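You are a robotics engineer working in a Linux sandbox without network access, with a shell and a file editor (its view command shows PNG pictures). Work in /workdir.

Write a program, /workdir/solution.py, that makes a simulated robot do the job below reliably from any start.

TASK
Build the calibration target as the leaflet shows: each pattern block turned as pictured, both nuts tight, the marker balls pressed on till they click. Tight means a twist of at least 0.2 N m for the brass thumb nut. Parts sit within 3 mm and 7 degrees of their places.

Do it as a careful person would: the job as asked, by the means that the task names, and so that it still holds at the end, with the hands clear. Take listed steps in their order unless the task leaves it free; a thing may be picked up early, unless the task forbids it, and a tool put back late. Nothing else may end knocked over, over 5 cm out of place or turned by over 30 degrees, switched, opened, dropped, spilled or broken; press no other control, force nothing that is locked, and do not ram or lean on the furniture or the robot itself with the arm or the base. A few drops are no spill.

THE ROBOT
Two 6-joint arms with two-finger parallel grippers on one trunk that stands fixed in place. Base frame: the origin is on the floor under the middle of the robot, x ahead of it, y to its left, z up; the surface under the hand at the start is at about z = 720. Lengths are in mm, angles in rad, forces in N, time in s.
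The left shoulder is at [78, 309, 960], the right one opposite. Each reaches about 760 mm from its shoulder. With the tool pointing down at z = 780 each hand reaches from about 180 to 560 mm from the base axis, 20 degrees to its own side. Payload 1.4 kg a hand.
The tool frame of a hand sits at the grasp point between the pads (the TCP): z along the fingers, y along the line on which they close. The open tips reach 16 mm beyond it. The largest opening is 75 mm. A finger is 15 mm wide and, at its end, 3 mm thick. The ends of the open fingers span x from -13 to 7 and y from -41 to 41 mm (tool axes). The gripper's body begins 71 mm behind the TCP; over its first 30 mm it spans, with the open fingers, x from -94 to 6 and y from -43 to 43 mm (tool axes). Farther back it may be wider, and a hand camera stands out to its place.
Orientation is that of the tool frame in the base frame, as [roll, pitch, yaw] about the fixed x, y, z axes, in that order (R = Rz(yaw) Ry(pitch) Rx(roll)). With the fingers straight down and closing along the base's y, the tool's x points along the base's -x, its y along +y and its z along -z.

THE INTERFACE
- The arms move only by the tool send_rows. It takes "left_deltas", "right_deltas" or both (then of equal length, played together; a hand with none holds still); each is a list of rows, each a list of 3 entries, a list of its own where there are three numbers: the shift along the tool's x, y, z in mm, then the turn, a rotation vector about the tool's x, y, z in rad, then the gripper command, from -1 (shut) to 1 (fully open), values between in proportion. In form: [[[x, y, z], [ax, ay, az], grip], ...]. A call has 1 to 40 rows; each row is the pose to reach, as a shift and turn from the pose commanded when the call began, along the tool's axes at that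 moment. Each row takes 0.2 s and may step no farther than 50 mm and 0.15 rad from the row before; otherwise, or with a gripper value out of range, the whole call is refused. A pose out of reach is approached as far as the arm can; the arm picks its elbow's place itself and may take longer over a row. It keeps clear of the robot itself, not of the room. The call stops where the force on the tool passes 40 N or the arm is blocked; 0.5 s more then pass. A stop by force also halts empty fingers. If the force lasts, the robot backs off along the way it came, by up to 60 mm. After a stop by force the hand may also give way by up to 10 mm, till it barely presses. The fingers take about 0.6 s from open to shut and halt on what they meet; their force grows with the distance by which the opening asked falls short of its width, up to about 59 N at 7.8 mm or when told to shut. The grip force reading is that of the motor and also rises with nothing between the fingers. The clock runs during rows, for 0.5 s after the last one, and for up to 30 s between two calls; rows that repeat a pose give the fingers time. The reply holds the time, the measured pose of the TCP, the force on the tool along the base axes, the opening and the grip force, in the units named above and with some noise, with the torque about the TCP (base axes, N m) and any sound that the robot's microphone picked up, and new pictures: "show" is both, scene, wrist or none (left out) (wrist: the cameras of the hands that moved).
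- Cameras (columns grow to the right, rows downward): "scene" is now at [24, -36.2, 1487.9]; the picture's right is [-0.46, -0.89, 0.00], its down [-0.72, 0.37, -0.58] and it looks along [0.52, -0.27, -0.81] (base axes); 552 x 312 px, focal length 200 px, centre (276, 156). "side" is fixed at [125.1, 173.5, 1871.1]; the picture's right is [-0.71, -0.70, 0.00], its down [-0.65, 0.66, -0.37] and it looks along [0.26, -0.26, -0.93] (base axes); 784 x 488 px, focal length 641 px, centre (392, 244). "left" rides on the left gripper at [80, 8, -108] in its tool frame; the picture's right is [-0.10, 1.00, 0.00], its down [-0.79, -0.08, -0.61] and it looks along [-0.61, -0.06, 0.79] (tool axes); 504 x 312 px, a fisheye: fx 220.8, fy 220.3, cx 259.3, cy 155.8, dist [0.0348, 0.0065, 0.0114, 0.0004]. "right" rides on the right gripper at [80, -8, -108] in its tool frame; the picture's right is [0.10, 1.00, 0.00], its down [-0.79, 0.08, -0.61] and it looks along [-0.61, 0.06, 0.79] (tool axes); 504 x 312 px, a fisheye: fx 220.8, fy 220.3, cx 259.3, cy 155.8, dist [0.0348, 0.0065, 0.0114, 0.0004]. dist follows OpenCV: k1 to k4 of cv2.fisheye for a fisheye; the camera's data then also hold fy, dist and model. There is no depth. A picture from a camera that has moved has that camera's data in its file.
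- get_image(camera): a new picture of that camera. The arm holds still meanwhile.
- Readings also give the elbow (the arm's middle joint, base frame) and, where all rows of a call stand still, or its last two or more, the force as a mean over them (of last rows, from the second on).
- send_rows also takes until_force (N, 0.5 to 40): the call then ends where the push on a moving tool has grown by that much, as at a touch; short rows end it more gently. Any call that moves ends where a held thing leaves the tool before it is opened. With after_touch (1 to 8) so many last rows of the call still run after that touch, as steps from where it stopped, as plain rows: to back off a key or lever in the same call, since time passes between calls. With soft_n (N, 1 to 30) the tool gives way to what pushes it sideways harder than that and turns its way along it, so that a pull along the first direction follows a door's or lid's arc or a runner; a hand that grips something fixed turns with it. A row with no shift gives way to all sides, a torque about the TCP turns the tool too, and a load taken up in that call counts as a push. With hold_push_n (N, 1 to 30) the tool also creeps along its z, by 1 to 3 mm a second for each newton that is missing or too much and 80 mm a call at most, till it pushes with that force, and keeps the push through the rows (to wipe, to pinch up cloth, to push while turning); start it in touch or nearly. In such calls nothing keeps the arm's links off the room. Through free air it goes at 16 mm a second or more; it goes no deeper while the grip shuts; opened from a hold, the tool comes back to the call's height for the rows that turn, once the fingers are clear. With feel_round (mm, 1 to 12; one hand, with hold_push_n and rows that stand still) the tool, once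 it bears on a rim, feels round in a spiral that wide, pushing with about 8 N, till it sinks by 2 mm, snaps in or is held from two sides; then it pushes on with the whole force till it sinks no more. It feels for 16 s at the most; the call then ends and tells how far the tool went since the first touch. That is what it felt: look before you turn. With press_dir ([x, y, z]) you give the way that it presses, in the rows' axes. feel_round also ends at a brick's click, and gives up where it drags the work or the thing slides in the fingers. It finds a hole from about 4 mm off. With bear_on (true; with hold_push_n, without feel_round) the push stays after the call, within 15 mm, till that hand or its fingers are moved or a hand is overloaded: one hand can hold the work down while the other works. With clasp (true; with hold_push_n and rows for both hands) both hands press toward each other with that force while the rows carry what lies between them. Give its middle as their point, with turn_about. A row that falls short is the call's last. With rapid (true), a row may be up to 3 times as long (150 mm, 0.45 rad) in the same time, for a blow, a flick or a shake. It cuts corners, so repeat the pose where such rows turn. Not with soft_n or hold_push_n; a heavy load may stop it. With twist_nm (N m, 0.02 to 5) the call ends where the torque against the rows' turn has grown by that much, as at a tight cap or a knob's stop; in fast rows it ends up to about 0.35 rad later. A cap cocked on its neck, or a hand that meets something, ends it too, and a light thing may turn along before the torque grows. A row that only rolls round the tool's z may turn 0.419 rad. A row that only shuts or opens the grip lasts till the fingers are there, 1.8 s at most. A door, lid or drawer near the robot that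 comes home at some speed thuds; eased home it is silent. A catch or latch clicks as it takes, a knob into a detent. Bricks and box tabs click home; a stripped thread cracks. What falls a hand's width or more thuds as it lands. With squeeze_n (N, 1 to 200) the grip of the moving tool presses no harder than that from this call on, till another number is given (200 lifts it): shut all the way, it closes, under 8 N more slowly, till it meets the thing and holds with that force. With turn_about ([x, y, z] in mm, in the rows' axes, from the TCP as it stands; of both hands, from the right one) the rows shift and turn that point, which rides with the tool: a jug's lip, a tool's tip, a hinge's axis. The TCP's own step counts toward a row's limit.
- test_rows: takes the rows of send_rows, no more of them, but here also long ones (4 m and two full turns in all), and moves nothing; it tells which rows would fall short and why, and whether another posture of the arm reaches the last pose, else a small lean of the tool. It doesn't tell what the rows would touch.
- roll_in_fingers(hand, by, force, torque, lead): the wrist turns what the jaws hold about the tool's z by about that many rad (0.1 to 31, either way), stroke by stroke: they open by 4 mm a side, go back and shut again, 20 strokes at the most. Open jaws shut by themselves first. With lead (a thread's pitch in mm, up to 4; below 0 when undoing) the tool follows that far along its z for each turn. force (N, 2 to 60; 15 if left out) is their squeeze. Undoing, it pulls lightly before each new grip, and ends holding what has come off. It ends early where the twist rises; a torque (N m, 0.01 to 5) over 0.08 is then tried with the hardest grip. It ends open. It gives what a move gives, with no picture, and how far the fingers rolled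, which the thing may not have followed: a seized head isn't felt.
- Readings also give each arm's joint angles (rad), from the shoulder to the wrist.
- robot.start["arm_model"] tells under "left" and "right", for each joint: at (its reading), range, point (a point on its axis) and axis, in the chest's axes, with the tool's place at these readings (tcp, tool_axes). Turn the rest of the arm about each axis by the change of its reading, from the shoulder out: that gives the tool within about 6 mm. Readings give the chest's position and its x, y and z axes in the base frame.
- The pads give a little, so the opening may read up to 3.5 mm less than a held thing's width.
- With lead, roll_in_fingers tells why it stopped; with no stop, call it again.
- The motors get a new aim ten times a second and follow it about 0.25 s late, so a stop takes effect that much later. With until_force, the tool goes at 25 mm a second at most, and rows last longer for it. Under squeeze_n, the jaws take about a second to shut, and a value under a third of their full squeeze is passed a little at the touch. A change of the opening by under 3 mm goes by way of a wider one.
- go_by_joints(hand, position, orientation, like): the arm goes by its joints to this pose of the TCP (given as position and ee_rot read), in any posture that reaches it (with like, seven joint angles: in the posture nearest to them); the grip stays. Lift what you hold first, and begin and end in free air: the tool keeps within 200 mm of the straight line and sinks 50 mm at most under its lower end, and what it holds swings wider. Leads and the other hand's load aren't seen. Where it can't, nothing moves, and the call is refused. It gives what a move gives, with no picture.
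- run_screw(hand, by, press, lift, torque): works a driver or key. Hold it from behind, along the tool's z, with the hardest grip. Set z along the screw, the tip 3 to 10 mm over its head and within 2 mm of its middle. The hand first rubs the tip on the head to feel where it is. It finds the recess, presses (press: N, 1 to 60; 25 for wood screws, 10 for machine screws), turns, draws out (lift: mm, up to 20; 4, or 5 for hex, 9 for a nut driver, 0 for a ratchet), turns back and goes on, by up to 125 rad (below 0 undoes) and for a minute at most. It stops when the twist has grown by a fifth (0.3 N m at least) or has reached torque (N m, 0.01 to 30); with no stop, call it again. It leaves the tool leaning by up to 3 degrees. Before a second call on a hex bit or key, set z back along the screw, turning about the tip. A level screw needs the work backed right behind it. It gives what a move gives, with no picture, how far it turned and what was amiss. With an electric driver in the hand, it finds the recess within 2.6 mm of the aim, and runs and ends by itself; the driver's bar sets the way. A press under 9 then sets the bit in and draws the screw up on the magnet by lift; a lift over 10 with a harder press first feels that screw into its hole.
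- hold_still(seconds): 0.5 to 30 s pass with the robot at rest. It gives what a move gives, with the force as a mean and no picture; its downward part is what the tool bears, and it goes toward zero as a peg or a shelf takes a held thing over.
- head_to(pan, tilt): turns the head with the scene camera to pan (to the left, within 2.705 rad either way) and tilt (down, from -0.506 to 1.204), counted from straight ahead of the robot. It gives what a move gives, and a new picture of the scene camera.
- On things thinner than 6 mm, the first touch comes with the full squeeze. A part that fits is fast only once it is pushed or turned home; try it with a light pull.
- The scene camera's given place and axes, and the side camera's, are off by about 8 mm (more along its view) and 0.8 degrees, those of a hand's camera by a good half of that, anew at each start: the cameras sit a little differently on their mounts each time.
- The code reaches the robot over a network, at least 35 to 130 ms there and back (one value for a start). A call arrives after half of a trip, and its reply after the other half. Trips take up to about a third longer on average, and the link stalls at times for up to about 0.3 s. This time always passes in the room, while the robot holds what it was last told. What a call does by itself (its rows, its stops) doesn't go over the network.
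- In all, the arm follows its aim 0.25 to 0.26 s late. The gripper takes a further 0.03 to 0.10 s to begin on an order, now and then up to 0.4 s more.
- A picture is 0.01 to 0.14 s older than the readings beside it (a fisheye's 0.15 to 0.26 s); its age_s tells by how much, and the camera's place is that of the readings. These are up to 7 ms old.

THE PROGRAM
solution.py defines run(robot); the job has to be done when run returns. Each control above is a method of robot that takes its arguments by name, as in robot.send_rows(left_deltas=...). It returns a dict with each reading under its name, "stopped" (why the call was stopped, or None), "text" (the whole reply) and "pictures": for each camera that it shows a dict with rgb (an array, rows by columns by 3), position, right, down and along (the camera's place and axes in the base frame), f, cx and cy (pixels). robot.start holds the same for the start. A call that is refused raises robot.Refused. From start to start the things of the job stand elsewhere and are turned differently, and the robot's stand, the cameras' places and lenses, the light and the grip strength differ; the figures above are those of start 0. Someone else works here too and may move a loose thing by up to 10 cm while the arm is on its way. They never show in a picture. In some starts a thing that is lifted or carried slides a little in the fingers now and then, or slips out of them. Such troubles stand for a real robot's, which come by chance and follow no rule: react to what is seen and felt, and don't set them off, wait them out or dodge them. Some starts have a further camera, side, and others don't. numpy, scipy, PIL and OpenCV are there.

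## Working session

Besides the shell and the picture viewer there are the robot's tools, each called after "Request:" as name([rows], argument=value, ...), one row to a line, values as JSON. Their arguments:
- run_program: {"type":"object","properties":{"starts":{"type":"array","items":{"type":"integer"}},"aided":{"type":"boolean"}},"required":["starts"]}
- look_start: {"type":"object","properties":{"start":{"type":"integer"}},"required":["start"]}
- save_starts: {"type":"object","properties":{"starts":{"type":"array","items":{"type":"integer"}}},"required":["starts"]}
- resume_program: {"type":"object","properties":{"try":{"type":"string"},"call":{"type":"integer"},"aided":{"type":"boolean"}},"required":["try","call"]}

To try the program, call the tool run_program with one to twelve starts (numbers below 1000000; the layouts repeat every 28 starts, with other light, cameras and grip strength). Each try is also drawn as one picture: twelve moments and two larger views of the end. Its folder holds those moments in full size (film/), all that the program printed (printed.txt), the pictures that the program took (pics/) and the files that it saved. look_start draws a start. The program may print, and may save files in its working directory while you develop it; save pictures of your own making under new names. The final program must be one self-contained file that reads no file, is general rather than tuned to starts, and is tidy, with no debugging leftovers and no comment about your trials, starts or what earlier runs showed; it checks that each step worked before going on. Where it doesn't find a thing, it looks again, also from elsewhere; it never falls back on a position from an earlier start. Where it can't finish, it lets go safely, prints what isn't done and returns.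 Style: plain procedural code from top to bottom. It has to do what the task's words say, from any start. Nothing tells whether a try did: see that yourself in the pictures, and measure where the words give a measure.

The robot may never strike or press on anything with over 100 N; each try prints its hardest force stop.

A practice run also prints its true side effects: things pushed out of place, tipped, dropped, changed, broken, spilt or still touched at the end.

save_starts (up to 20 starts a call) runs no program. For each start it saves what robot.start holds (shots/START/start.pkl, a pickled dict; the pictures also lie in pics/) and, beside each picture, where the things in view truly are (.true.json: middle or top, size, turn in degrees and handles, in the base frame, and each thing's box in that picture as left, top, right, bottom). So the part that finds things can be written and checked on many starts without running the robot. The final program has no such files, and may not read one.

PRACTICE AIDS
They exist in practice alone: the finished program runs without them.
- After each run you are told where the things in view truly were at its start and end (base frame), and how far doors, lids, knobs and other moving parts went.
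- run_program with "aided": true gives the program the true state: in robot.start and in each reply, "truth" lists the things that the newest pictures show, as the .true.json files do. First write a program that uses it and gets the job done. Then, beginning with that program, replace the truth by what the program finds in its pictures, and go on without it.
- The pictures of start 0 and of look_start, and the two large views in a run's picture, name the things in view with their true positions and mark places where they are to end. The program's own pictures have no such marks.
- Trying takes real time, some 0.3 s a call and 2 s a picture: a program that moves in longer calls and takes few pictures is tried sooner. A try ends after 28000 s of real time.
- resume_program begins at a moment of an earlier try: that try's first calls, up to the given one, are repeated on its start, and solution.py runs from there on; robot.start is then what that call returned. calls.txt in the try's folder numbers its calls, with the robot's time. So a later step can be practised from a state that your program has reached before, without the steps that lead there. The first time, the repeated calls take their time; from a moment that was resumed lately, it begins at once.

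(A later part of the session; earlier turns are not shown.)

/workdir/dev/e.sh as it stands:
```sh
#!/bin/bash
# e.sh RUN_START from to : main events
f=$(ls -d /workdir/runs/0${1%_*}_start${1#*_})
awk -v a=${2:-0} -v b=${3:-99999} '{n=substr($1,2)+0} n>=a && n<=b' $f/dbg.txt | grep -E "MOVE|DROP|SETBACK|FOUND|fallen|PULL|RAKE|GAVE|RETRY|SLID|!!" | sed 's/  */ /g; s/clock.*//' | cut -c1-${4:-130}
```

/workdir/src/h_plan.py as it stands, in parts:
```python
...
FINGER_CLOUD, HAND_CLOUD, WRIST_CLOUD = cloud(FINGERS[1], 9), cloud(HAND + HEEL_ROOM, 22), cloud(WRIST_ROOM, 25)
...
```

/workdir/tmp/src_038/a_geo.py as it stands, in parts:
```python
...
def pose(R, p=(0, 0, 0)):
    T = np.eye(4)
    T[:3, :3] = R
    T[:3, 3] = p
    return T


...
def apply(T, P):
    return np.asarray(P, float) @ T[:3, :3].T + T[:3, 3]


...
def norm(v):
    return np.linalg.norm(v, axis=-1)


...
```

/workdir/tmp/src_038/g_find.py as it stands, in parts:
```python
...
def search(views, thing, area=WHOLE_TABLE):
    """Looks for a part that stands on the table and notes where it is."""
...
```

```bash
cd /workdir && dev/e.sh 40_254 0 400 150 | head -40; ls runs/040_start254; cat dev/xb.py; cat dev/dry3.py
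```

```text
#36 MOVE bar white left 0.41 tilt 16 [403.5 22.7 172.4] -> [285. 149.6 720. ] 
#53 MOVE block orange right 0.23 tilt 16 [ 412.5 -122.2 23.6] -> [ 385. -175.4 720. ] 
#70 MOVE block purple left 0.42 tilt 25 [ 409.8 175.3 -110.8] -> [285. -50.4 720. ] 
#88 PULL [554.1 30. 720. 0. 0. -1.9] [425. 15. 720. 0. 0. -1.8]
#100 MOVE bar white right 0.21 tilt 16 [283. 151.2 180. ] -> [ 248. -220. 720.] 
#123 !! right hand out of reach, approached as far as the arm can: row 3 (row 3: the arm would meet the robot's body; short by 5.0 mm and 0.0 rad)
#124 SETBACK the right hand was stopped
#125 !! right hand out of reach, approached as far as the arm can: row 1 (row 1: the arm would meet the robot's body; short by 5.0 mm and 0.0 rad)
#126 MOVE bar white right 0.33 tilt 24 [ 246.6 -220.7 -180. ] -> [433.9 20.9 733.7] 
#127 !! right hand out of reach, approached as far as the arm can: row 1 (row 1: the arm would meet the robot's body; short by 3.0 mm and 0.0 rad)
#127 SETBACK the right arm was stopped
#129 MOVE bar white left 0.39 tilt 25 [ 246.6 -220.7 -180. ] -> [433.9 20.9 733.7] 
#132 SETBACK the white bar has moved
#133 MOVE bar white right 1.57 tilt 0 [ 223.5 -220.1 1.1] -> [ 360. -275.4 720. ] 
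#151 MOVE bar white right 0.28 tilt 24 [ 359. -275.4 89.7] -> [430.6 19. 732.9] 
#174 MOVE nut brass left 0.06 tilt 16 [285.4 -0.9 -0. ] -> [248. 20. 720.] 
#197 !! right hand out of reach, approached as far as the arm can: row 1 (row 1: the arm would meet the robot's body; short by 9.0 mm and 0.035 rad)
#198 !! right hand out of reach, approached as far as the arm can: row 1 (row 1: the arm would meet the robot's body; short by 9.0 mm and 0.0 rad)
#198 SETBACK the right hand was stopped
#199 !! right hand out of reach, approached as far as the arm can: row 1 (row 1: the arm would meet the robot's body; short by 5.0 mm and 0.017 rad)
#199 MOVE nut brass left 0.09 tilt 16 [246.3 20.9 -29.5] -> [427.2 110.7 748. ] 
#200 !! right hand out of reach, approached as far as the arm can: row 1 (row 1: the arm would meet the robot's body; short by 4.0 mm and 0.017 rad)
#201 !! left hand out of reach, approached as far as the arm can: row 9 (row 9: the arm would meet the other arm; short by 11.0 mm and 0.035 rad)
#202 SETBACK the left arm was stopped
#204 !! right hand out of reach, approached as far as the arm can: row 1 (row 1: the arm would meet the robot's body; short by 5.0 mm and 0.0 rad)
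#204 MOVE nut brass left 0.36 tilt 16 [246.3 20.9 -29.5] -> [427.2 110.7 748. ] 
#205 !! right hand out of reach, approached as far as the arm can: row 1 (row 1: the arm would meet the robot's body; short by 4.0 mm and 0.017 rad)
#206 !! left hand out of reach, approached as far as the arm can: row 2 (row 2: the arm would meet the other arm; short by 7.0 mm and 0.017 rad)
#207 SETBACK the left arm was stopped
#209 !! right hand out of reach, approached as far as the arm can: row 1 (row 1: the arm would meet the robot's body; short by 6.0 mm and 0.0 rad)
#209 MOVE nut brass left 0.39 tilt 25 [246.3 20.9 -29.5] -> [427.2 110.7 748. ] 
#210 !! right hand out of reach, approached as far as the arm can: row 1 (row 1: the arm would meet the robot's body; short by 4.0 mm and 0.017 rad)
#211 !! left hand out of reach, approached as far as the arm can: row 1 (row 1: the arm would meet the other arm; short by 4.0 mm and 0.017 rad)
#212 SETBACK the left arm was stopped
#214 !! right hand out of reach, approached as far as the arm can: row 1 (row 1: the arm would meet the robot's body; short by 6.0 mm and 0.017 rad)
#214 MOVE nut brass right 0.48 tilt 25 [246.3 20.9 -29.5] -> [427.2 110.7 748. ] 
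#216 !! right hand out of reach, approached as far as the arm can: row 1 (row 1: the arm would meet the robot's body; short by 4.0 mm and 0.0 rad)
#217 SETBACK the right arm was stopped
#218 !! GAVE UP too many setbacks
#218 MOVE nut brass right 0.09 tilt 16 [ 303.4 -145. -0. ] -> [248. 100. 720.] 
calls.txt
dbg.txt
film
film.png
log.pkl
pics
printed.txt
solution.py
# ---- experiment harness (not part of the final program)
import pickle, time, os, sys
np.set_printoptions(precision=1, suppress=True, linewidth=200)
cv2.setNumThreads(1)
CAP = 1500
class Logged:
    def __init__(s, robot):
        s.robot = robot; s.start = robot.start; s.Refused = robot.Refused; s.file = open('log.pkl', 'wb'); s.n = -1
        s.keep('start', {}, robot.start)
    def keep(s, name, kw, r):
        s.n += 1
        lean = {**r, 'pictures': {c: {k: v for k, v in p.items() if k != 'rgb'} for c, p in (r.get('pictures') or {}).items()}}
        pickle.dump(dict(name=name, tag='', kw=kw, r=lean, state=snapshot() if s.n else None), s.file); s.file.flush()
    def __getattr__(s, name):
        def f(**kw):
            if s.n > CAP: raise SystemExit
            r = getattr(s.robot, name)(**kw)
            s.keep(name, kw, r)
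            if r.get('truth'): job.truth = r['truth']
            extra = [l for l in r['text'].split('\n') if l and not l.startswith(('clock', 'left_', 'right_', 'chest', 'head pan', 'right joints allow', 'left joints allow', 'stops so far'))]
            if extra and name != 'get_image': dbg('!!', ' | '.join(extra)[:300])
            return r
        return f
def snapshot():
    who = lambda on: None if on is None else getattr(on, 'name', None) or [t is on for t in job.things].index(True)
    return dict(errors=job.errors, doubt=job.doubt, mounts={h: a.mount for h, a in job.arms.items()}, span=getattr(job, 'kit_span', None), leaflet=[T for T, _ in job.keep_off],
                things=[(t.kind, t.colour, who(t.on), t.local, {k: v for k, v in vars(t).items() if k in ('gripped', 'spin', 'upright', 'last')}) for t in job.things])
def dbg(*a):
    with open('dbg.txt', 'a') as f: print('#%d' % (job.robot.n + getattr(job, 'ncalls', 0)), *a, file=f)
def show(T):
    v = untwist(T); return np.r_[v[:3], np.degrees(v[3:])].round(1)
_run = run
def run(robot):
    try: _run(Logged(robot))
    except SystemExit: print('gave up')
    dbg('END', job.reply['clock'], 'cpu', round(time.process_time()), show(place_of(job.plate)))
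"""dry3.py kind : grips and rakes near the robot's board"""
__name__='x'; exec(open('dev/dry.py').read())
world(2); seats=job.seats=leaflet_steps(); put(job.plate,work_place(seats))
for kind in sys.argv[1:]:
  seat=next(s for s in seats if s.kind==kind); t=seat.part
  for o in loose_parts(): o.local=None
  for x in (160,180,200,220,240):
    out=[kind,x]
    for y in (-480,-400,-300,-200,-100,0,100):
        put(t,on_table(x,y,.1+y/1000*(kind!='bar')*3)); c=cheapest(grips(t,place_of(t),surroundings(t)))
        if c<np.inf: out.append(f'g{c:.1f}'); continue
        r=plan_rake(t); out.append('--' if r.cost==np.inf else f'{r.arm.name[0]}{r.cost:.1f}({r.way[0]:.0f},{r.way[1]:.0f},t{np.arccos(-(place_of(t)@r.grip)[2,2]):.1f},{room_to_move(joints_for(r.arm,shift(Z*50+r.way)@place_of(t)@r.grip)):.2f})')
    print(*out,flush=True)
```

```bash
cd /workdir && cat runs/039_start254/printed.txt | head -30; cat src/i_survey.py
```

```text
setback: a part has moved
setback: no way to grip the nut
setback: no way to grip the nut
setback: no way to grip the nut
setback: no way to grip the nut
setback: no way to grip the nut
setback: no way to grip the nut
setback: no way to grip the nut
setback: no way to grip the nut
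stopped: too many setbacks
not done: brass nut, brass nut, green block, white block, orange block, purple block, yellow block, lime level, blue post, red post, black post, red post, blue post, pearl ball, pearl ball, pearl ball, pearl ball, pearl ball


# ---------------------------------------------------------------- finding the kit

TOUR = [(220, 940, -0.1, 0, 0), (420, 910, -0.1, 0, 0.15), (430, 900, 0.2, 0.9, 0.15), (540, 900, 0.4, 0.8, 0.5),
        (520, 900, 0.5, 0, 0.5), (510, 900, 0.6, -0.9, 0.4), (400, 900, 0.5, 0, 0.1), (280, 910, 0.7, 0, 0)]
SECOND_TOUR = [(240, 920, 0.5, 0.7, -0.1), (400, 920, 0.7, 0, 0.15), (500, 920, 0.2, -0.2, 0.4),
               (480, 920, -0.15, 0.3, 0.3), (330, 920, -0.2, 0, 0)]


def tour(stations):
    """Views from both hands at a row of lookouts."""
    views = []
    for arm, station in product(job.arms.values(), stations):
        travel(arm, lookout(arm, *station))
        views.append(look(arm))
    return views


def head_view(pan, tilt):
    for arm in job.arms.values():
        park(arm)
    return make_view(job.robot.head_to(pan=pan, tilt=tilt)["pictures"]["scene"])


def find_landmark(thing, overviews, views):
    """Picks out the plate or rack in the overviews and confirms it in the hands' views, which calibrates the arms.
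    The clearest matches come first, as a row of pockets also matches one pocket off."""
    before = job.errors.copy(), job.doubt.copy(), thing.local
    for _, T in candidates(overviews, thing.shapes, np.radians(range(-90, 90, 5)))[:3]:
        note_landmark(thing, T, *((12, 0.03) if thing is job.plate else (20, 0.06)))
        order = sorted(views, key=lambda view: -len(visible_edges(locate(view), T, thing.shapes, []).P))[:12]
        missed = order
        for least in (0.88, 0.8, 0.72, 0.63):
            missed = [view for view in missed if not see_landmark(view, thing, least=least)]
        if len(order) - len(missed) >= (5 if thing is job.plate else 3):
            note_landmark(thing, on_table(*job.errors[SLOT[thing.kind]]), 0, 0)
            return True
        job.errors, job.doubt, thing.local = before[0].copy(), before[1].copy(), before[2]
    return False


def regain(thing, overview=None, views=None):
    """Finds the plate or rack wherever it lies."""
    overview, views = overview or head_view(0.0, 1.05), views or tour(TOUR)
    if not (find_landmark(thing, [overview], views) or find_landmark(thing, [head_view(0.3, 0.85)], views)
            or find_landmark(thing, views, views)):
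        raise Setback(f"the {thing.kind} isn't to be found")


def find_leaflet(views):
    """The foot of the leaflet that stands behind the plate: the straight edge at which the grey table turns white."""
    along, rise, weights = np.arange(-450, 451, 10), 0, 0.5
    feet = [place_of(job.plate) @ pose(rz(yaw), X * x) for x in range(90, 240, 3) for yaw in np.arange(-0.4, 0.4, 0.01)]
    spots = np.array([apply(T, [[[x, y, 0] for y in along] for x in (-20, -6, 6)]) for T in feet])
    for view in nearest_views(views, place_of(job.plate) @ shift(X * 160), 6):
        uv = project(view, apply(inv(view.pose), spots))
        light, weight = sample(view.image.min(-1), uv), sample(unhidden(view), uv).min(1)
        rise += weight * np.clip((light[:, 2] - light[:, :2].max(1).clip(100)) / 20, 0, 1)
        weights += weight
    score = cv2.blur(rise / weights, (43, 1), borderType=cv2.BORDER_CONSTANT)
    k, j = np.unravel_index(score.argmax(), score.shape)
    return feet[k] @ shift(Y * along[j])


def read_rack(views):
    """Notes the balls in the rack and which post stands in which holder."""
    slots = [place_of(job.rack) @ shift([0, k * RACK_PITCH, RACK_TOP]) for k in range(-2, 3)]
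    posts = [new_thing("post", colour) for colour, _, _ in SOCKETS]
    match = np.zeros((len(slots), len(posts)))
    for (i, slot), (j, post) in product(enumerate(slots), enumerate(posts)):
        T = slot @ shift(X * RACK_ROW)
        match[i, j] = sum(see_part(view, post, T, SEATED).share for view in nearest_views(views, T @ shift(Z * 40), 4))
    dbg('rack', (match * 10).round().tolist())
    for i, j in zip(*linear_sum_assignment(-match)):
        put(posts[j], slots[i] @ shift(X * RACK_ROW), job.rack)
        put(new_thing("ball", "pearl"), slots[i] @ shift(-X * RACK_ROW), job.rack)


def find_kit():
    """Finds the plate, the rack and the loose parts."""
    overview, views = head_view(0.0, 1.05), tour(TOUR)
    for arm in job.arms.values():
        calibrate_mount(arm, [view for view in views if view.arm is arm][1:7:2])
    job.plate, job.rack = new_thing("plate", "plate"), new_thing("rack", "wood")
    for thing in (job.plate, job.rack):
        regain(thing, overview, views)
    views = [locate(view) for view in views]
    job.keep_off.append((find_leaflet(views), LEAFLET))
    read_rack(views)
    seats = [seat for seat in leaflet_steps() if seat.kind not in ("post", "ball")]
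    seats.sort(key=lambda seat: (["bar", "block", "level", "nut"].index(seat.kind), seat.colour == "white"))
    missing = [thing for thing in [new_thing(seat.kind, seat.colour) for seat in seats] if not search(views, thing)]
    if missing:
        views = tour(SECOND_TOUR)
        for thing in missing:
            search(views, thing)
    covered = np.concatenate([apply(T, corners_of(shapes)) for T, shapes in bodies_but()])
    job.kit_span = covered[:, 1].min(), covered[:, 1].max()


def close_views(p):
    """Slanting views of a place from nearby and from several sides."""
    arm = min(job.arms.values(), key=lambda arm: reach_of(arm.name, shift(p)))
    arm.opening, heights, views = 75.0, relief(bodies_but() + ARM_BOARD, 18), []
    for turn in (-1.3, 0, 1.3):
        tools = [tool_pose([*p[:2], TABLE + 20], bearing(arm.name, p) + turn * share, tilt)
                 @ shift(-arm.mount[:3, 3] - ry(-0.38) @ Z * distance)
                 for share, distance, tilt in product((1, 0.6, 0.3), (190, 230, 280, 330), (0.4, 0.2, 0.6, 0))]
        clear = (T for T in tools if strain(arm, T) < 3 and headroom(heights, T, np.r_[finger_cloud(75), HAND_CLOUD]) > 30)
        for tool in islice(clear, 1):
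            travel(arm, tool)
            views.append(look_round(arm))
            see_neighbours(views[-1], shift(p))
    return views


def lose(thing, upright):
    """Notes that a part isn't where it was, and whether it can be trusted to be still upright."""
    thing.last, thing.on, thing.local, thing.upright = place_of(thing), None, None, thing.upright and upright


def search_near(thing):
    """Looks for a lost part round its last place. One that may have tumbled is viewed again where it has got to."""
    p = apply(thing.last, thing.shapes[0].centre)
    views = close_views(p)
    if thing.upright and views and search(views, thing, square(thing.last, 200)):
        return True
    if not search_fallen(views, thing, p, 160):
        return False
    found = apply(thing.local, thing.shapes[0].centre)
    if norm((found - p)[:2]) < 40:
        return True
    lose(thing, False)
    return search_fallen((close_views(found) + views)[:4], thing, found, 30)


def search_table(thing, stations):
    views = tour(stations)
    if not (search(views, thing) or search_fallen(views, thing, [450, 0], 600)):
        return False
    if not thing.upright or lean_of(thing.local) > 0.3:
        lose(thing, False)
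        if not search_near(thing):
            put(thing, thing.last)
    return True


def find_again(seat):
    """Looks for a part that has gone: first round the place where it was last, then over the whole table.
    It may have dropped into its seat."""
    thing, kind = seat.part, KINDS[seat.kind]
    must(thing.last is not None and search_near(thing) or search_table(thing, SECOND_TOUR) or search_table(thing, TOUR),
         f"the {thing.colour} {thing.kind} isn't to be found")
    local, middle = inv(place_of(seat)) @ thing.local, thing.shapes[0].centre
    thing.upright = lean_of(local) < 0.3
    way = apply(local, middle) - middle
    off = norm(way - Z * np.clip(way[2], 0, kind.rest)) + 12 * lean_of(local)
    dbg('FOUND', thing.kind, show(thing.local), 'off', round(off, 1))
    if off < 4.5 and abs(wrap(kind.alike * yaw_of(local))) < 0.2 * kind.alike:
        put(thing, place_of(seat), job.plate)
        seat.filled = thing.kind != "ball" or clicked()


def clicked():
    """Whether the last that was heard of a ball is that it snapped on."""
    return job.sounds.rfind("snap") > job.sounds.rfind("pop")
```

```bash
cd /workdir && cat dev/dry.py; sed -n 1,200p src/a_geo.py; grep -n "HAND\b\|HEEL_ROOM\|WRIST_ROOM\|^FINGERS" src/*.py | head -20
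```

```text
exec(open('dev/lib.py').read())
def world(s):
    set_up(Record(start=pickle.load(open(f'shots/{s}/start.pkl','rb')))); P,K,tr=lay[s]
    job.plate=new_thing('plate','plate'); note_landmark(job.plate,P,0,0); job.rack=new_thing('rack','wood'); note_landmark(job.rack,K,0,0)
    job.keep_off.append((P@leaflets[s%28],LEAFLET))
    for k,c in enumerate(["black", "blue", "blue", "red", "red"]):
        put(new_thing('post',c),K@shift([RACK_ROW,(k-2)*RACK_PITCH,RACK_TOP]),job.rack); put(new_thing('ball','pearl'),K@shift([-RACK_ROW,(k-2)*RACK_PITCH,RACK_TOP]),job.rack)
    for t in tr:
        c = t['name'].split()[0]; T = on_table(*t['centre'][:2], np.radians(t['yaw'] + 90))
        k=('block',c) if 'block' in t['name'] else {'striped':('bar','white'),'round':('level','lime'),'brass':('nut','brass')}.get(c)
        if k: put(new_thing(*k),T)
    ys=np.concatenate([apply(place_of(t),t.footprint)[:,1] for t in job.things]); job.kit_span=ys.min(),ys.max()
def tl(T): return round(np.degrees(np.arccos(-T[2,2])))
def tl(T): return round(np.degrees(np.arctan2(-T[2,0],-T[2,2])))
if __name__=='__main__':
  for s in [int(a) for a in sys.argv[1:]]:
    t0=time.time(); world(s); seats=job.seats=leaflet_steps(); W=work_place(seats); now=place_of(job.plate); way=swept(now,W)
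    out=[f'{s}: {lay[s][0][0,3]:.0f},{lay[s][0][1,3]:.0f}->{W[0,3]:.0f},{W[1,3]:.0f}']
    for seat in seats:
        t=seat.part
        if any(t is o for o in in_the_way(now,W)):
            ar=surroundings(t); m=plan_detour(t,grips(t,place_of(t),ar),grips(t,W@seat.local,surroundings(*job.things),True),ar,[swept(now,W,14)])
            out.append(f'{t.kind[:2]}{m.cost:.0f}')
            if m.cost<np.inf: put(t,m.goal.local)
    put(job.plate,W); out.append('|')
    for seat in seats:
        t=seat.part
        for k in range(4):
            m=plan_move(t,seat)
            if t.on is None and min(reach_of(h,place_of(t)) for h in SIDE)>480 and (m.cost==np.inf or m.pick.cost>1.4):
                r=plan_rake(t)
                if r.cost<(np.inf if m.cost==np.inf else -.5):
                    q=joints_for(r.arm,place_of(t)@r.grip); out.append(f'RAKE{t.kind}({r.cost:.1f},{norm(r.way):.0f},t{np.arccos(-(place_of(t)@r.grip)[2,2]):.1f},q{np.round(q,1)})'); put(t,shift(r.way)@place_of(t)); continue
            if m.cost==np.inf: out.append('FAIL'+t.kind); break
            tilt=tl(place_of(t)@m.pick.grip)
            if m.goal is not seat or m.cost>1.5 or not 0<=tilt<40: out.append(f'{t.kind[:2]}{tilt}'+('' if m.goal is seat else '>')+(f'({m.cost:.1f})' if m.cost>1.5 else ''))
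            if m.goal is seat: break
            put(t,place_of(m.goal),m.goal.on)
        put(t,place_of(seat),job.plate); seat.filled=True
        if t.kind=='nut':
            a,f,l=widest_stroke(seat)
            if f-l<2.5: out.append(f'[{f-l:.1f}]')
    print(*out,round(time.time()-t0),flush=True)
"""Builds the calibration target with two soft arms, guided by the cameras on their hands.

Lengths are in mm and angles in rad. A pose is a 4 x 4 matrix in the base frame; a thing's
frame lies in the middle of its underside.
"""
from functools import cache
from itertools import combinations, islice, product
from types import SimpleNamespace as Record

import cv2
import numpy as np
from scipy.linalg import block_diag
from scipy.optimize import linear_sum_assignment
from scipy.spatial import ConvexHull
from scipy.spatial.transform import Rotation

TABLE = 720.0
SIDE = {"left": 1.0, "right": -1.0}
X, Y, Z = np.eye(3)
job = Record()


class Setback(Exception):
    """A step didn't work and has to be begun again."""


def must(worked, what):
    if not worked:
        raise Setback(what)


# ---------------------------------------------------------------- poses

def rx(a):
    c, s = np.cos(a), np.sin(a)
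    return np.array([[1, 0, 0], [0, c, -s], [0, s, c]])


def ry(a):
    c, s = np.cos(a), np.sin(a)
    return np.array([[c, 0, s], [0, 1, 0], [-s, 0, c]])


def rz(a):
    c, s = np.cos(a), np.sin(a)
    return np.array([[c, -s, 0], [s, c, 0], [0, 0, 1]])


def pose(R, p=(0, 0, 0)):
    T = np.eye(4)
    T[:3, :3] = R
    T[:3, 3] = p
    return T


def shift(p):
    return pose(np.eye(3), p)


def on_table(x, y, yaw):
    return pose(rz(yaw), [x, y, TABLE])


def inv(T):
    return pose(T[:3, :3].T, -T[:3, :3].T @ T[:3, 3])


def apply(T, P):
    return np.asarray(P, float) @ T[:3, :3].T + T[:3, 3]


def twist(v):
    return pose(cv2.Rodrigues(np.array(v[3:], float))[0], v[:3])


def untwist(T):
    return np.r_[T[:3, 3], Rotation.from_matrix(T[:3, :3]).as_rotvec()]


def yaw_of(T):
    return np.arctan2(T[1, 0] - T[0, 1], T[0, 0] + T[1, 1])


def settled(T):
    return on_table(*T[:2, 3], yaw_of(T))


def lean_of(T):
    return np.arccos(np.clip(T[2, 2], -1, 1))


def wrap(a):
    return (a + np.pi) % (2 * np.pi) - np.pi


def norm(v):
    return np.linalg.norm(v, axis=-1)


def slopes(f, x, step=1e-4):
    """Jacobian of f at x."""
    base = f(x)
    return np.array([(f(x + step * e) - base) / step for e in np.eye(len(x))]).T


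def spread_about(F, T, sizes):
    """The covariance, in the frame T, of independent shifts and turns along the axes of the frame F."""
    G = slopes(lambda v: untwist(inv(T) @ F @ twist(v) @ inv(F) @ T), np.zeros(6)) * sizes
    return G @ G.T


# ---------------------------------------------------------------- the arms' geometry

UPPER_ARM, FOREARM, WRIST = 264.0, np.hypot(245.0, 60.0), 74.0
FOREARM_BEND = np.arctan2(60.0, 245.0)
WRIST_TO_TOOL = np.array([44.0, 0, 166.3])
JOINT_LOW = np.array([-2.55, -1.536, 0.24, -1.536, -1.536, -2.059])
JOINT_HIGH = np.array([2.55, 2.059, 3.054, 1.536, 1.536, 2.059])
DOWN = np.diag([-1.0, 1.0, -1.0])


def shoulder(hand):
    return np.array([60.0, 300 * SIDE[hand], 960.0])


def forward(hand, q):
    pitch, fore = q[1] + q[2] + q[3], q[1] + q[2] - FOREARM_BEND
    out = 20 + UPPER_ARM * np.sin(q[1]) + FOREARM * np.sin(fore) + WRIST * np.sin(pitch)
    up = UPPER_ARM * np.cos(q[1]) + FOREARM * np.cos(fore) + WRIST * np.cos(pitch)
    R = rz(q[0]) @ ry(pitch - np.pi) @ rx(q[4]) @ rz(q[5]) @ DOWN
    return pose(R, shoulder(hand) + rz(q[0]) @ [out, 0, up] + R @ WRIST_TO_TOOL)


def backward(hand, T):
    """Joint angles for a tool pose; out of reach, the elbow comes out straight."""
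    R = T[:3, :3]
    w = T[:3, 3] - R @ WRIST_TO_TOOL - shoulder(hand)
    swing = np.arctan2(w[1], w[0])
    M = rz(-swing) @ R @ DOWN
    lean = np.arctan2(M[0, 2], M[2, 2])
    out, up = np.hypot(w[0], w[1]) - 20 + WRIST * np.sin(lean), w[2] + WRIST * np.cos(lean)
    bend = np.arccos(np.clip((out ** 2 + up ** 2 - UPPER_ARM ** 2 - FOREARM ** 2) / (2 * UPPER_ARM * FOREARM), -1, 1))
    upper = np.arctan2(out, up) - np.arctan2(FOREARM * np.sin(bend), UPPER_ARM + FOREARM * np.cos(bend))
    elbow = bend + FOREARM_BEND
    return np.array([swing, upper, elbow, lean + np.pi - upper - elbow,
                     -np.arcsin(np.clip(M[1, 2], -1, 1)), np.arctan2(M[1, 0], M[1, 1])])


def room_to_move(q):
    """How far (rad) a posture is from the joints' ends and from a straight elbow."""
    return min((q - JOINT_LOW).min(), (JOINT_HIGH - q).min(), (q[2] - FOREARM_BEND) / 4)


def tool_pose(p, heading, tilt):
    """The tool at p, its fingers tilted from straight down toward the heading."""
    return pose(rz(heading) @ ry(-tilt) @ DOWN, p)


def heading_of(tool):
    return np.arctan2(-tool[0, 1], tool[1, 1])


def bearing(hand, p):
    return np.arctan2(p[1] - shoulder(hand)[1], p[0] - shoulder(hand)[0])


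src/c_kit.py:85:FINGERS = {side: finger_shapes(side) for side in (-1, 1)}
src/c_kit.py:87:HAND = [box("black", -44, 0, -200, -71, 100, 86), box("black", 40, 0, -140, -112, 80, 24),
src/c_kit.py:89:HEEL_ROOM = [box("black", -88, 0, -71, -45, 24, 86)]
src/c_kit.py:90:WRIST_ROOM = [tube("black", 0, 0, -35, -34, 170)]
src/h_plan.py:37:FINGER_CLOUD, HAND_CLOUD, WRIST_CLOUD = cloud(FINGERS[1], 9), cloud(HAND + HEEL_ROOM, 22), cloud(WRIST_ROOM, 25)
```

```bash
cd /workdir && export OMP_NUM_THREADS=1 OPENBLAS_NUM_THREADS=1 && cat > dev/guard.py <<'E'
"""all logged moments at which the guard of the robot's body spoke"""
__name__='x'; exec(open('dev/lib.py').read())
import re,glob
def load(f):
    L=[]; f=open(f,'rb')
    while True:
        try: L.append(pickle.load(f))
        except Exception: return L
for d in sorted(glob.glob('runs/040_*')):
    L=load(d+'/log.pkl')
    for n,c in enumerate(L):
        m=re.search(r"(left|right) hand out of reach[^\n]*robot's body[^\n]*",c['r']['text'])
        if m and 'row 1 (' not in m.group(0):
            h=m.group(1); r=c['r']; T=pose(Rotation.from_euler('xyz',r[h+'_ee_rot']).as_matrix(),r[h+'_position']); p=L[n-1]['r']
            P=apply(T,HAND_CLOUD); dist=norm(np.maximum(np.c_[P[:,0]-175,np.abs(P[:,2]-873)-20],0))
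            print(d[5:],n,h,len(c['kw'][h+'_deltas']),np.round(p[h+'_position']),np.round(T[:3,3]),'z',np.round(T[:3,2],2).tolist(),'x',np.round(T[:3,0],2).tolist(),round(dist.min()),HAND_CLOUD[dist.argmin()],m.group(0)[55:])
E
python3 dev/guard.py; sed -n 60,92p src/c_kit.py; cat dev/x21.py; cat runs/041*/printed.txt | head -60
```

```text
040_start243 321 right 12 [163. -51. 745.] [162. -52. 763.] z [-0.72, 0.4, -0.57] x [-0.48, -0.88, -0.02] 15 [ 101.    20.  -114.5] an: row 7 (row 7: the arm would meet the robot's body; short by 5.0 mm and 0.0 rad)
040_start243 323 right 11 [162. -52. 763.] [162. -52. 763.] z [-0.72, 0.4, -0.57] x [-0.47, -0.88, -0.02] 15 [ 101.    20.  -114.5] an: row 2 (row 2: the arm would meet the robot's body; short by 10.0 mm and 0.0 rad)
040_start243 325 right 40 [162. -52. 763.] [162. -52. 763.] z [-0.72, 0.4, -0.57] x [-0.47, -0.88, -0.01] 15 [ 101.    20.  -114.5] an: row 2 (row 2: the arm would meet the robot's body; short by 5.0 mm and 0.017 rad)
040_start243 377 right 12 [161. -53. 751.] [160. -53. 764.] z [-0.77, 0.42, -0.49] x [-0.46, -0.89, -0.02] 24 [  6.  43. -71.] an: row 5 (row 5: the arm would meet the robot's body; short by 5.0 mm and 0.0 rad)
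040_start243 381 right 40 [160. -53. 764.] [160. -53. 764.] z [-0.77, 0.41, -0.49] x [-0.46, -0.89, -0.02] 24 [  6.  43. -71.] an: row 2 (row 2: the arm would meet the robot's body; short by 5.0 mm and 0.0 rad)
040_start245 142 right 11 [157. -76. 747.] [156. -76. 751.] z [-0.76, 0.2, -0.62] x [-0.3, -0.95, 0.05] 24 [101.  20. -99.] an: row 2 (row 2: the arm would meet the robot's body; short by 4.0 mm and 0.0 rad)
040_start245 144 right 11 [156. -76. 751.] [155. -76. 751.] z [-0.76, 0.2, -0.62] x [-0.3, -0.95, 0.06] 23 [101.  20. -99.] an: row 2 (row 2: the arm would meet the robot's body; short by 10.0 mm and 0.0 rad)
040_start245 146 right 40 [155. -77. 751.] [155. -77. 752.] z [-0.76, 0.2, -0.62] x [-0.3, -0.95, 0.06] 23 [101.  20. -99.] an: row 2 (row 2: the arm would meet the robot's body; short by 5.0 mm and 0.017 rad)
040_start245 239 left 12 [157.  82. 740.] [156.  82. 748.] z [-0.74, -0.17, -0.65] x [-0.28, 0.96, 0.07] 22 [101. -20. -99.] n: row 4 (row 4: the arm would meet the robot's body; short by 3.0 mm and 0.0 rad)
040_start245 241 left 11 [156.  82. 748.] [155.  83. 749.] z [-0.74, -0.17, -0.65] x [-0.28, 0.96, 0.07] 21 [101. -20. -99.] n: row 2 (row 2: the arm would meet the robot's body; short by 8.0 mm and 0.0 rad)
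040_start245 243 left 40 [155.  83. 749.] [156.  82. 750.] z [-0.74, -0.17, -0.65] x [-0.28, 0.96, 0.07] 21 [101. -20. -99.] n: row 2 (row 2: the arm would meet the robot's body; short by 5.0 mm and 0.017 rad)
040_start245 250 left 40 [156.  84. 750.] [156.  86. 754.] z [-0.74, -0.16, -0.65] x [-0.28, 0.96, 0.08] 18 [101. -20. -99.] n: row 3 (row 3: the arm would meet the robot's body; short by 4.0 mm and 0.0 rad)
040_start245 256 left 40 [156.  86. 753.] [156.  86. 755.] z [-0.74, -0.16, -0.65] x [-0.29, 0.95, 0.09] 17 [101. -20. -99.] n: row 2 (row 2: the arm would meet the robot's body; short by 3.0 mm and 0.0 rad)
040_start245 264 left 40 [156.  86. 755.] [160.  86. 753.] z [-0.73, -0.16, -0.66] x [-0.28, 0.96, 0.08] 20 [101. -20. -99.] n: row 2 (row 2: the arm would meet the robot's body; short by 4.0 mm and 0.017 rad)
040_start245 289 right 11 [ 157. -193.  747.] [ 154. -194.  753.] z [-0.76, 0.21, -0.62] x [-0.3, -0.95, 0.04] 22 [101.  20. -99.] an: row 3 (row 3: the arm would meet the robot's body; short by 6.0 mm and 0.0 rad)
040_start245 347 right 11 [ 156. -130.  756.] [ 156. -131.  756.] z [-0.78, 0.09, -0.62] x [-0.15, -0.99, 0.05] 21 [  6.  43. -71.] an: row 2 (row 2: the arm would meet the robot's body; short by 10.0 mm and 0.0 rad)
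040_start245 349 right 40 [ 156. -131.  756.] [ 160. -129.  754.] z [-0.77, 0.1, -0.63] x [-0.15, -0.99, 0.03] 24 [  6.  43. -71.] an: row 2 (row 2: the arm would meet the robot's body; short by 4.0 mm and 0.017 rad)
040_start245 446 right 40 [157. -39. 756.] [160. -37. 756.] z [-0.75, 0.2, -0.63] x [-0.29, -0.96, 0.04] 22 [  6.  43. -71.] an: row 2 (row 2: the arm would meet the robot's body; short by 5.0 mm and 0.017 rad)
040_start245 538 left 12 [155. -15. 741.] [154. -16. 749.] z [-0.75, -0.3, -0.58] x [-0.42, 0.9, 0.08] 18 [ 101.   -20.  -114.5] n: row 3 (row 3: the arm would meet the robot's body; short by 4.0 mm and 0.0 rad)
040_start245 542 left 40 [153. -14. 748.] [152. -13. 748.] z [-0.76, -0.3, -0.58] x [-0.42, 0.9, 0.09] 17 [ 101.   -20.  -114.5] n: row 2 (row 2: the arm would meet the robot's body; short by 4.0 mm and 0.0 rad)
040_start245 549 left 40 [152. -13. 748.] [151. -10. 751.] z [-0.76, -0.29, -0.58] x [-0.43, 0.9, 0.11] 14 [ 101.   -20.  -114.5] n: row 3 (row 3: the arm would meet the robot's body; short by 4.0 mm and 0.0 rad)
040_start254 123 right 11 [ 158. -195.  747.] [ 155. -196.  754.] z [-0.77, 0.15, -0.62] x [-0.18, -0.98, -0.01] 23 [  6.  43. -71.] an: row 3 (row 3: the arm would meet the robot's body; short by 5.0 mm and 0.0 rad)
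040_start254 313 right 9 [ 160. -300.  758.] [ 160. -301.  762.] z [-0.78, -0.07, -0.62] x [-0.1, 1.0, 0.01] 18 [  6. -43. -71.] an: row 2 (row 2: the arm would meet the robot's body; short by 3.0 mm and 0.0 rad)
040_start254 315 right 11 [ 160. -301.  762.] [ 160. -301.  762.] z [-0.78, -0.07, -0.62] x [-0.1, 1.0, 0.01] 18 [  6. -43. -71.] an: row 2 (row 2: the arm would meet the robot's body; short by 9.0 mm and 0.0 rad)
040_start254 317 right 40 [ 160. -301.  762.] [ 164. -301.  769.] z [-0.78, -0.07, -0.62] x [-0.1, 1.0, 0.01] 18 [  6. -43. -71.] an: row 2 (row 2: the arm would meet the robot's body; short by 4.0 mm and 0.0 rad)
040_start254 386 right 40 [ 153. -103.  749.] [ 150. -102.  754.] z [-0.77, 0.25, -0.59] x [-0.32, -0.95, 0.01] 22 [  6.  43. -71.] an: row 2 (row 2: the arm would meet the robot's body; short by 5.0 mm and 0.0 rad)
        holes = [tube("black", 0, y, 14, 14.02, 7.4) for _, y in STUDS]
        return [box(colour, 0, 0, 0, 14, 22, 204)] + stripes + holes
    if kind == "block":
        cells = [box("black", (1 - k // 3) * 7.8, (1 - k % 3) * 7.8, 24, 24.2, 7.81, 7.81)
                 for k in range(9) if PATTERNS[colour][k] == "1"]
        return [box(colour, 0, 0, 0, 24, 31.4, 31.4)] + cells
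    if kind == "nut":
        return [tube(colour, 0, 0, 4.3, 14.5, 24.8), tube(colour, 0, 0, 0, 4.3, 14), tube("black", 0, 0, -0.02, 14.52, 6.6)]
    if kind == "level":
        return [tube(colour, 0, 0, 0, 16, 25.5)]
    if kind == "post":
        return [tube(colour, 0, 0, 0, SHAFT[colour], 11.4), tube("plate", 0, 0, SHAFT[colour], SHAFT[colour] + PIN, 4.5)]
    return [sphere(colour, 0, 0, 18, 22), tube("black", 0, 0, 0, 10.5, 15.5)]


def finger_shapes(side):
    """One finger, in the tool's axes from the middle of its pad."""
    tip = [(-7.2, 0, 14.7), (-7.2, 2.6, 14.7), (4.7, 0, 17.5), (6, 0, 16.7), (6, 2.6, 16.7)]
    knuckle = [(6, 0, -10.6), (6, 7.5, -10.6), (-28.7, 0.8, -10.6), (-28.7, 7.5, -10.6)]
    root = [(6, 25.9, -55.5), (6, 2.5, -68), (6, 26, -68), (-77, 2.5, -68), (-77, 26, -68)]
    return [solid("black", np.array(corners) * [1, side, 1]) for corners in (tip + knuckle, knuckle + root)]


# The bubble and the hole: height, facing, diameter of the plain face round them, and brightness against that face.
END_MARKS = {"level": [(16.5, 1, 18, 1.36)], "nut": [(14.5, 1, 12, 0.6), (0, -1, 12, 0.6)]}
FINGERS = {side: finger_shapes(side) for side in (-1, 1)}
LEAFLET = [box("white", 132 + high / 4, 0, 0, high, 280, 440) for high in range(20, 321, 20)]
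HAND = [box("black", -44, 0, -200, -71, 100, 86), box("black", 40, 0, -140, -112, 80, 24),
        box("black", 86, 0, -130, -99, 30, 40)]
HEEL_ROOM = [box("black", -88, 0, -71, -45, 24, 86)]
WRIST_ROOM = [tube("black", 0, 0, -35, -34, 170)]



def build():
    import re
    arm = job.arms['right']
    for y, hd, tilt, roll, op in [(-220, 180, t, r, o) for t in (.5, .9, 1.1) for r, o in ((90, 16), (-90, 16), (90, 50))] + [(-100, h, t, 0, 40) for h, t in ((180, .85), (150, .85), (150, .6), (120, .85), (0, -.55), (0, -.75), (90, 0))] + [(-100, 150, .8, 45, 0), (-100, 150, .8, -45, 0), (-100, 150, .85, 0, 0)]:
        def at(x): return tool_pose([x, y, 735], np.radians(hd), tilt) @ pose(rz(np.radians(roll))) @ shift([0, np.sign(roll) * (op / 2 + 2.5), -16])
        arm.opening = op; T0 = shift(Z * 110) @ at(340); follow(arm, route(arm, T0))
        rows = []
        for x in range(300, 140, -4):
            v = untwist(inv(arm.command) @ at(x)); rows.append([v[:3].tolist(), v[3:].tolist(), op / 37.5 - 1])
        try: t = job.robot.robot.test_rows(right_deltas=rows)['text']
        except Exception as e: t = str(e)
        m = re.search(r"row (\d+): the arm would meet", t)
        print(hd, tilt, roll, op, 'x', m and 304 - 4 * int(m[1]), '' if m else t[:130].replace('\n', ' '))
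180 0.5 90 16 x 168 
180 0.5 -90 16 x 168 
180 0.5 90 50 x 200 
180 0.9 90 16 x 144 
180 0.9 -90 16 x 144 
180 0.9 90 50 x 180 
180 1.1 90 16 x None right hand would fall short: row 1, 2, 3, 4, 5, 6, 7, 8, 9, 10, 11, 12, 13, 14 (row 1: joint 4 at its end (1 is at the shoulder); 
180 1.1 -90 16 x None right hand would fall short: row 1, 2, 3, 4, 5, 6, 7, 8, 9, 10 (row 1: joint 4 at its end (1 is at the shoulder); short by 109.0 m
180 1.1 90 50 x None right hand would fall short: row 1, 2, 3, 4, 5, 6, 7, 8, 9, 10, 11, 12, 13, 14, 33, 34, 35, 36, 37, 38, 39, 40 (row 1: joint 4 at 
180 0.85 0 40 x None right hand would fall short: row 1, 2, 3, 4, 5, 6, 7, 8, 9, 10, 11, 12, 13, 14, 15, 16, 17, 18, 19, 20, 21, 22, 23, 24, 25, 26, 27
150 0.85 0 40 x None right hand would fall short: row 1, 2, 3, 4, 5, 6, 7, 8, 9, 10, 11, 12, 13, 14, 15, 16, 17, 18, 19, 20, 21, 22, 23, 24, 25, 26, 27
150 0.6 0 40 x None right hand would fall short: row 1, 2, 3, 4, 5, 6, 7, 8, 9, 10, 11, 12, 13, 14, 15, 16, 23, 24, 25, 26, 27, 28, 29, 30, 31, 32, 33
120 0.85 0 40 x 204 
0 -0.55 0 40 x None every row is in reach
0 -0.75 0 40 x None every row is in reach
90 0 0 40 x 204 
150 0.8 45 0 x 148 
150 0.8 -45 0 x None right hand would fall short: row 1, 2, 3, 4, 5, 6, 7, 8, 9, 10, 11, 12, 13, 14, 15, 16, 17, 18, 19, 20, 21, 22, 23, 24, 25, 26, 27
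150 0.85 0 0 x None right hand would fall short: row 1, 2, 3, 4, 5, 6, 7, 8, 9, 10, 11, 12, 13, 14, 15, 16, 17, 18, 19, 20, 21, 22, 23, 24, 25, 26, 27
Traceback (most recent call last):
  File "solution.py", line 2255, in run
    dbg('END', job.reply['clock'], 'cpu', round(time.process_time()), show(place_of(job.plate)))
                                                                                    ^^^^^^^^^
AttributeError: 'types.SimpleNamespace' object has no attribute 'plate'
```

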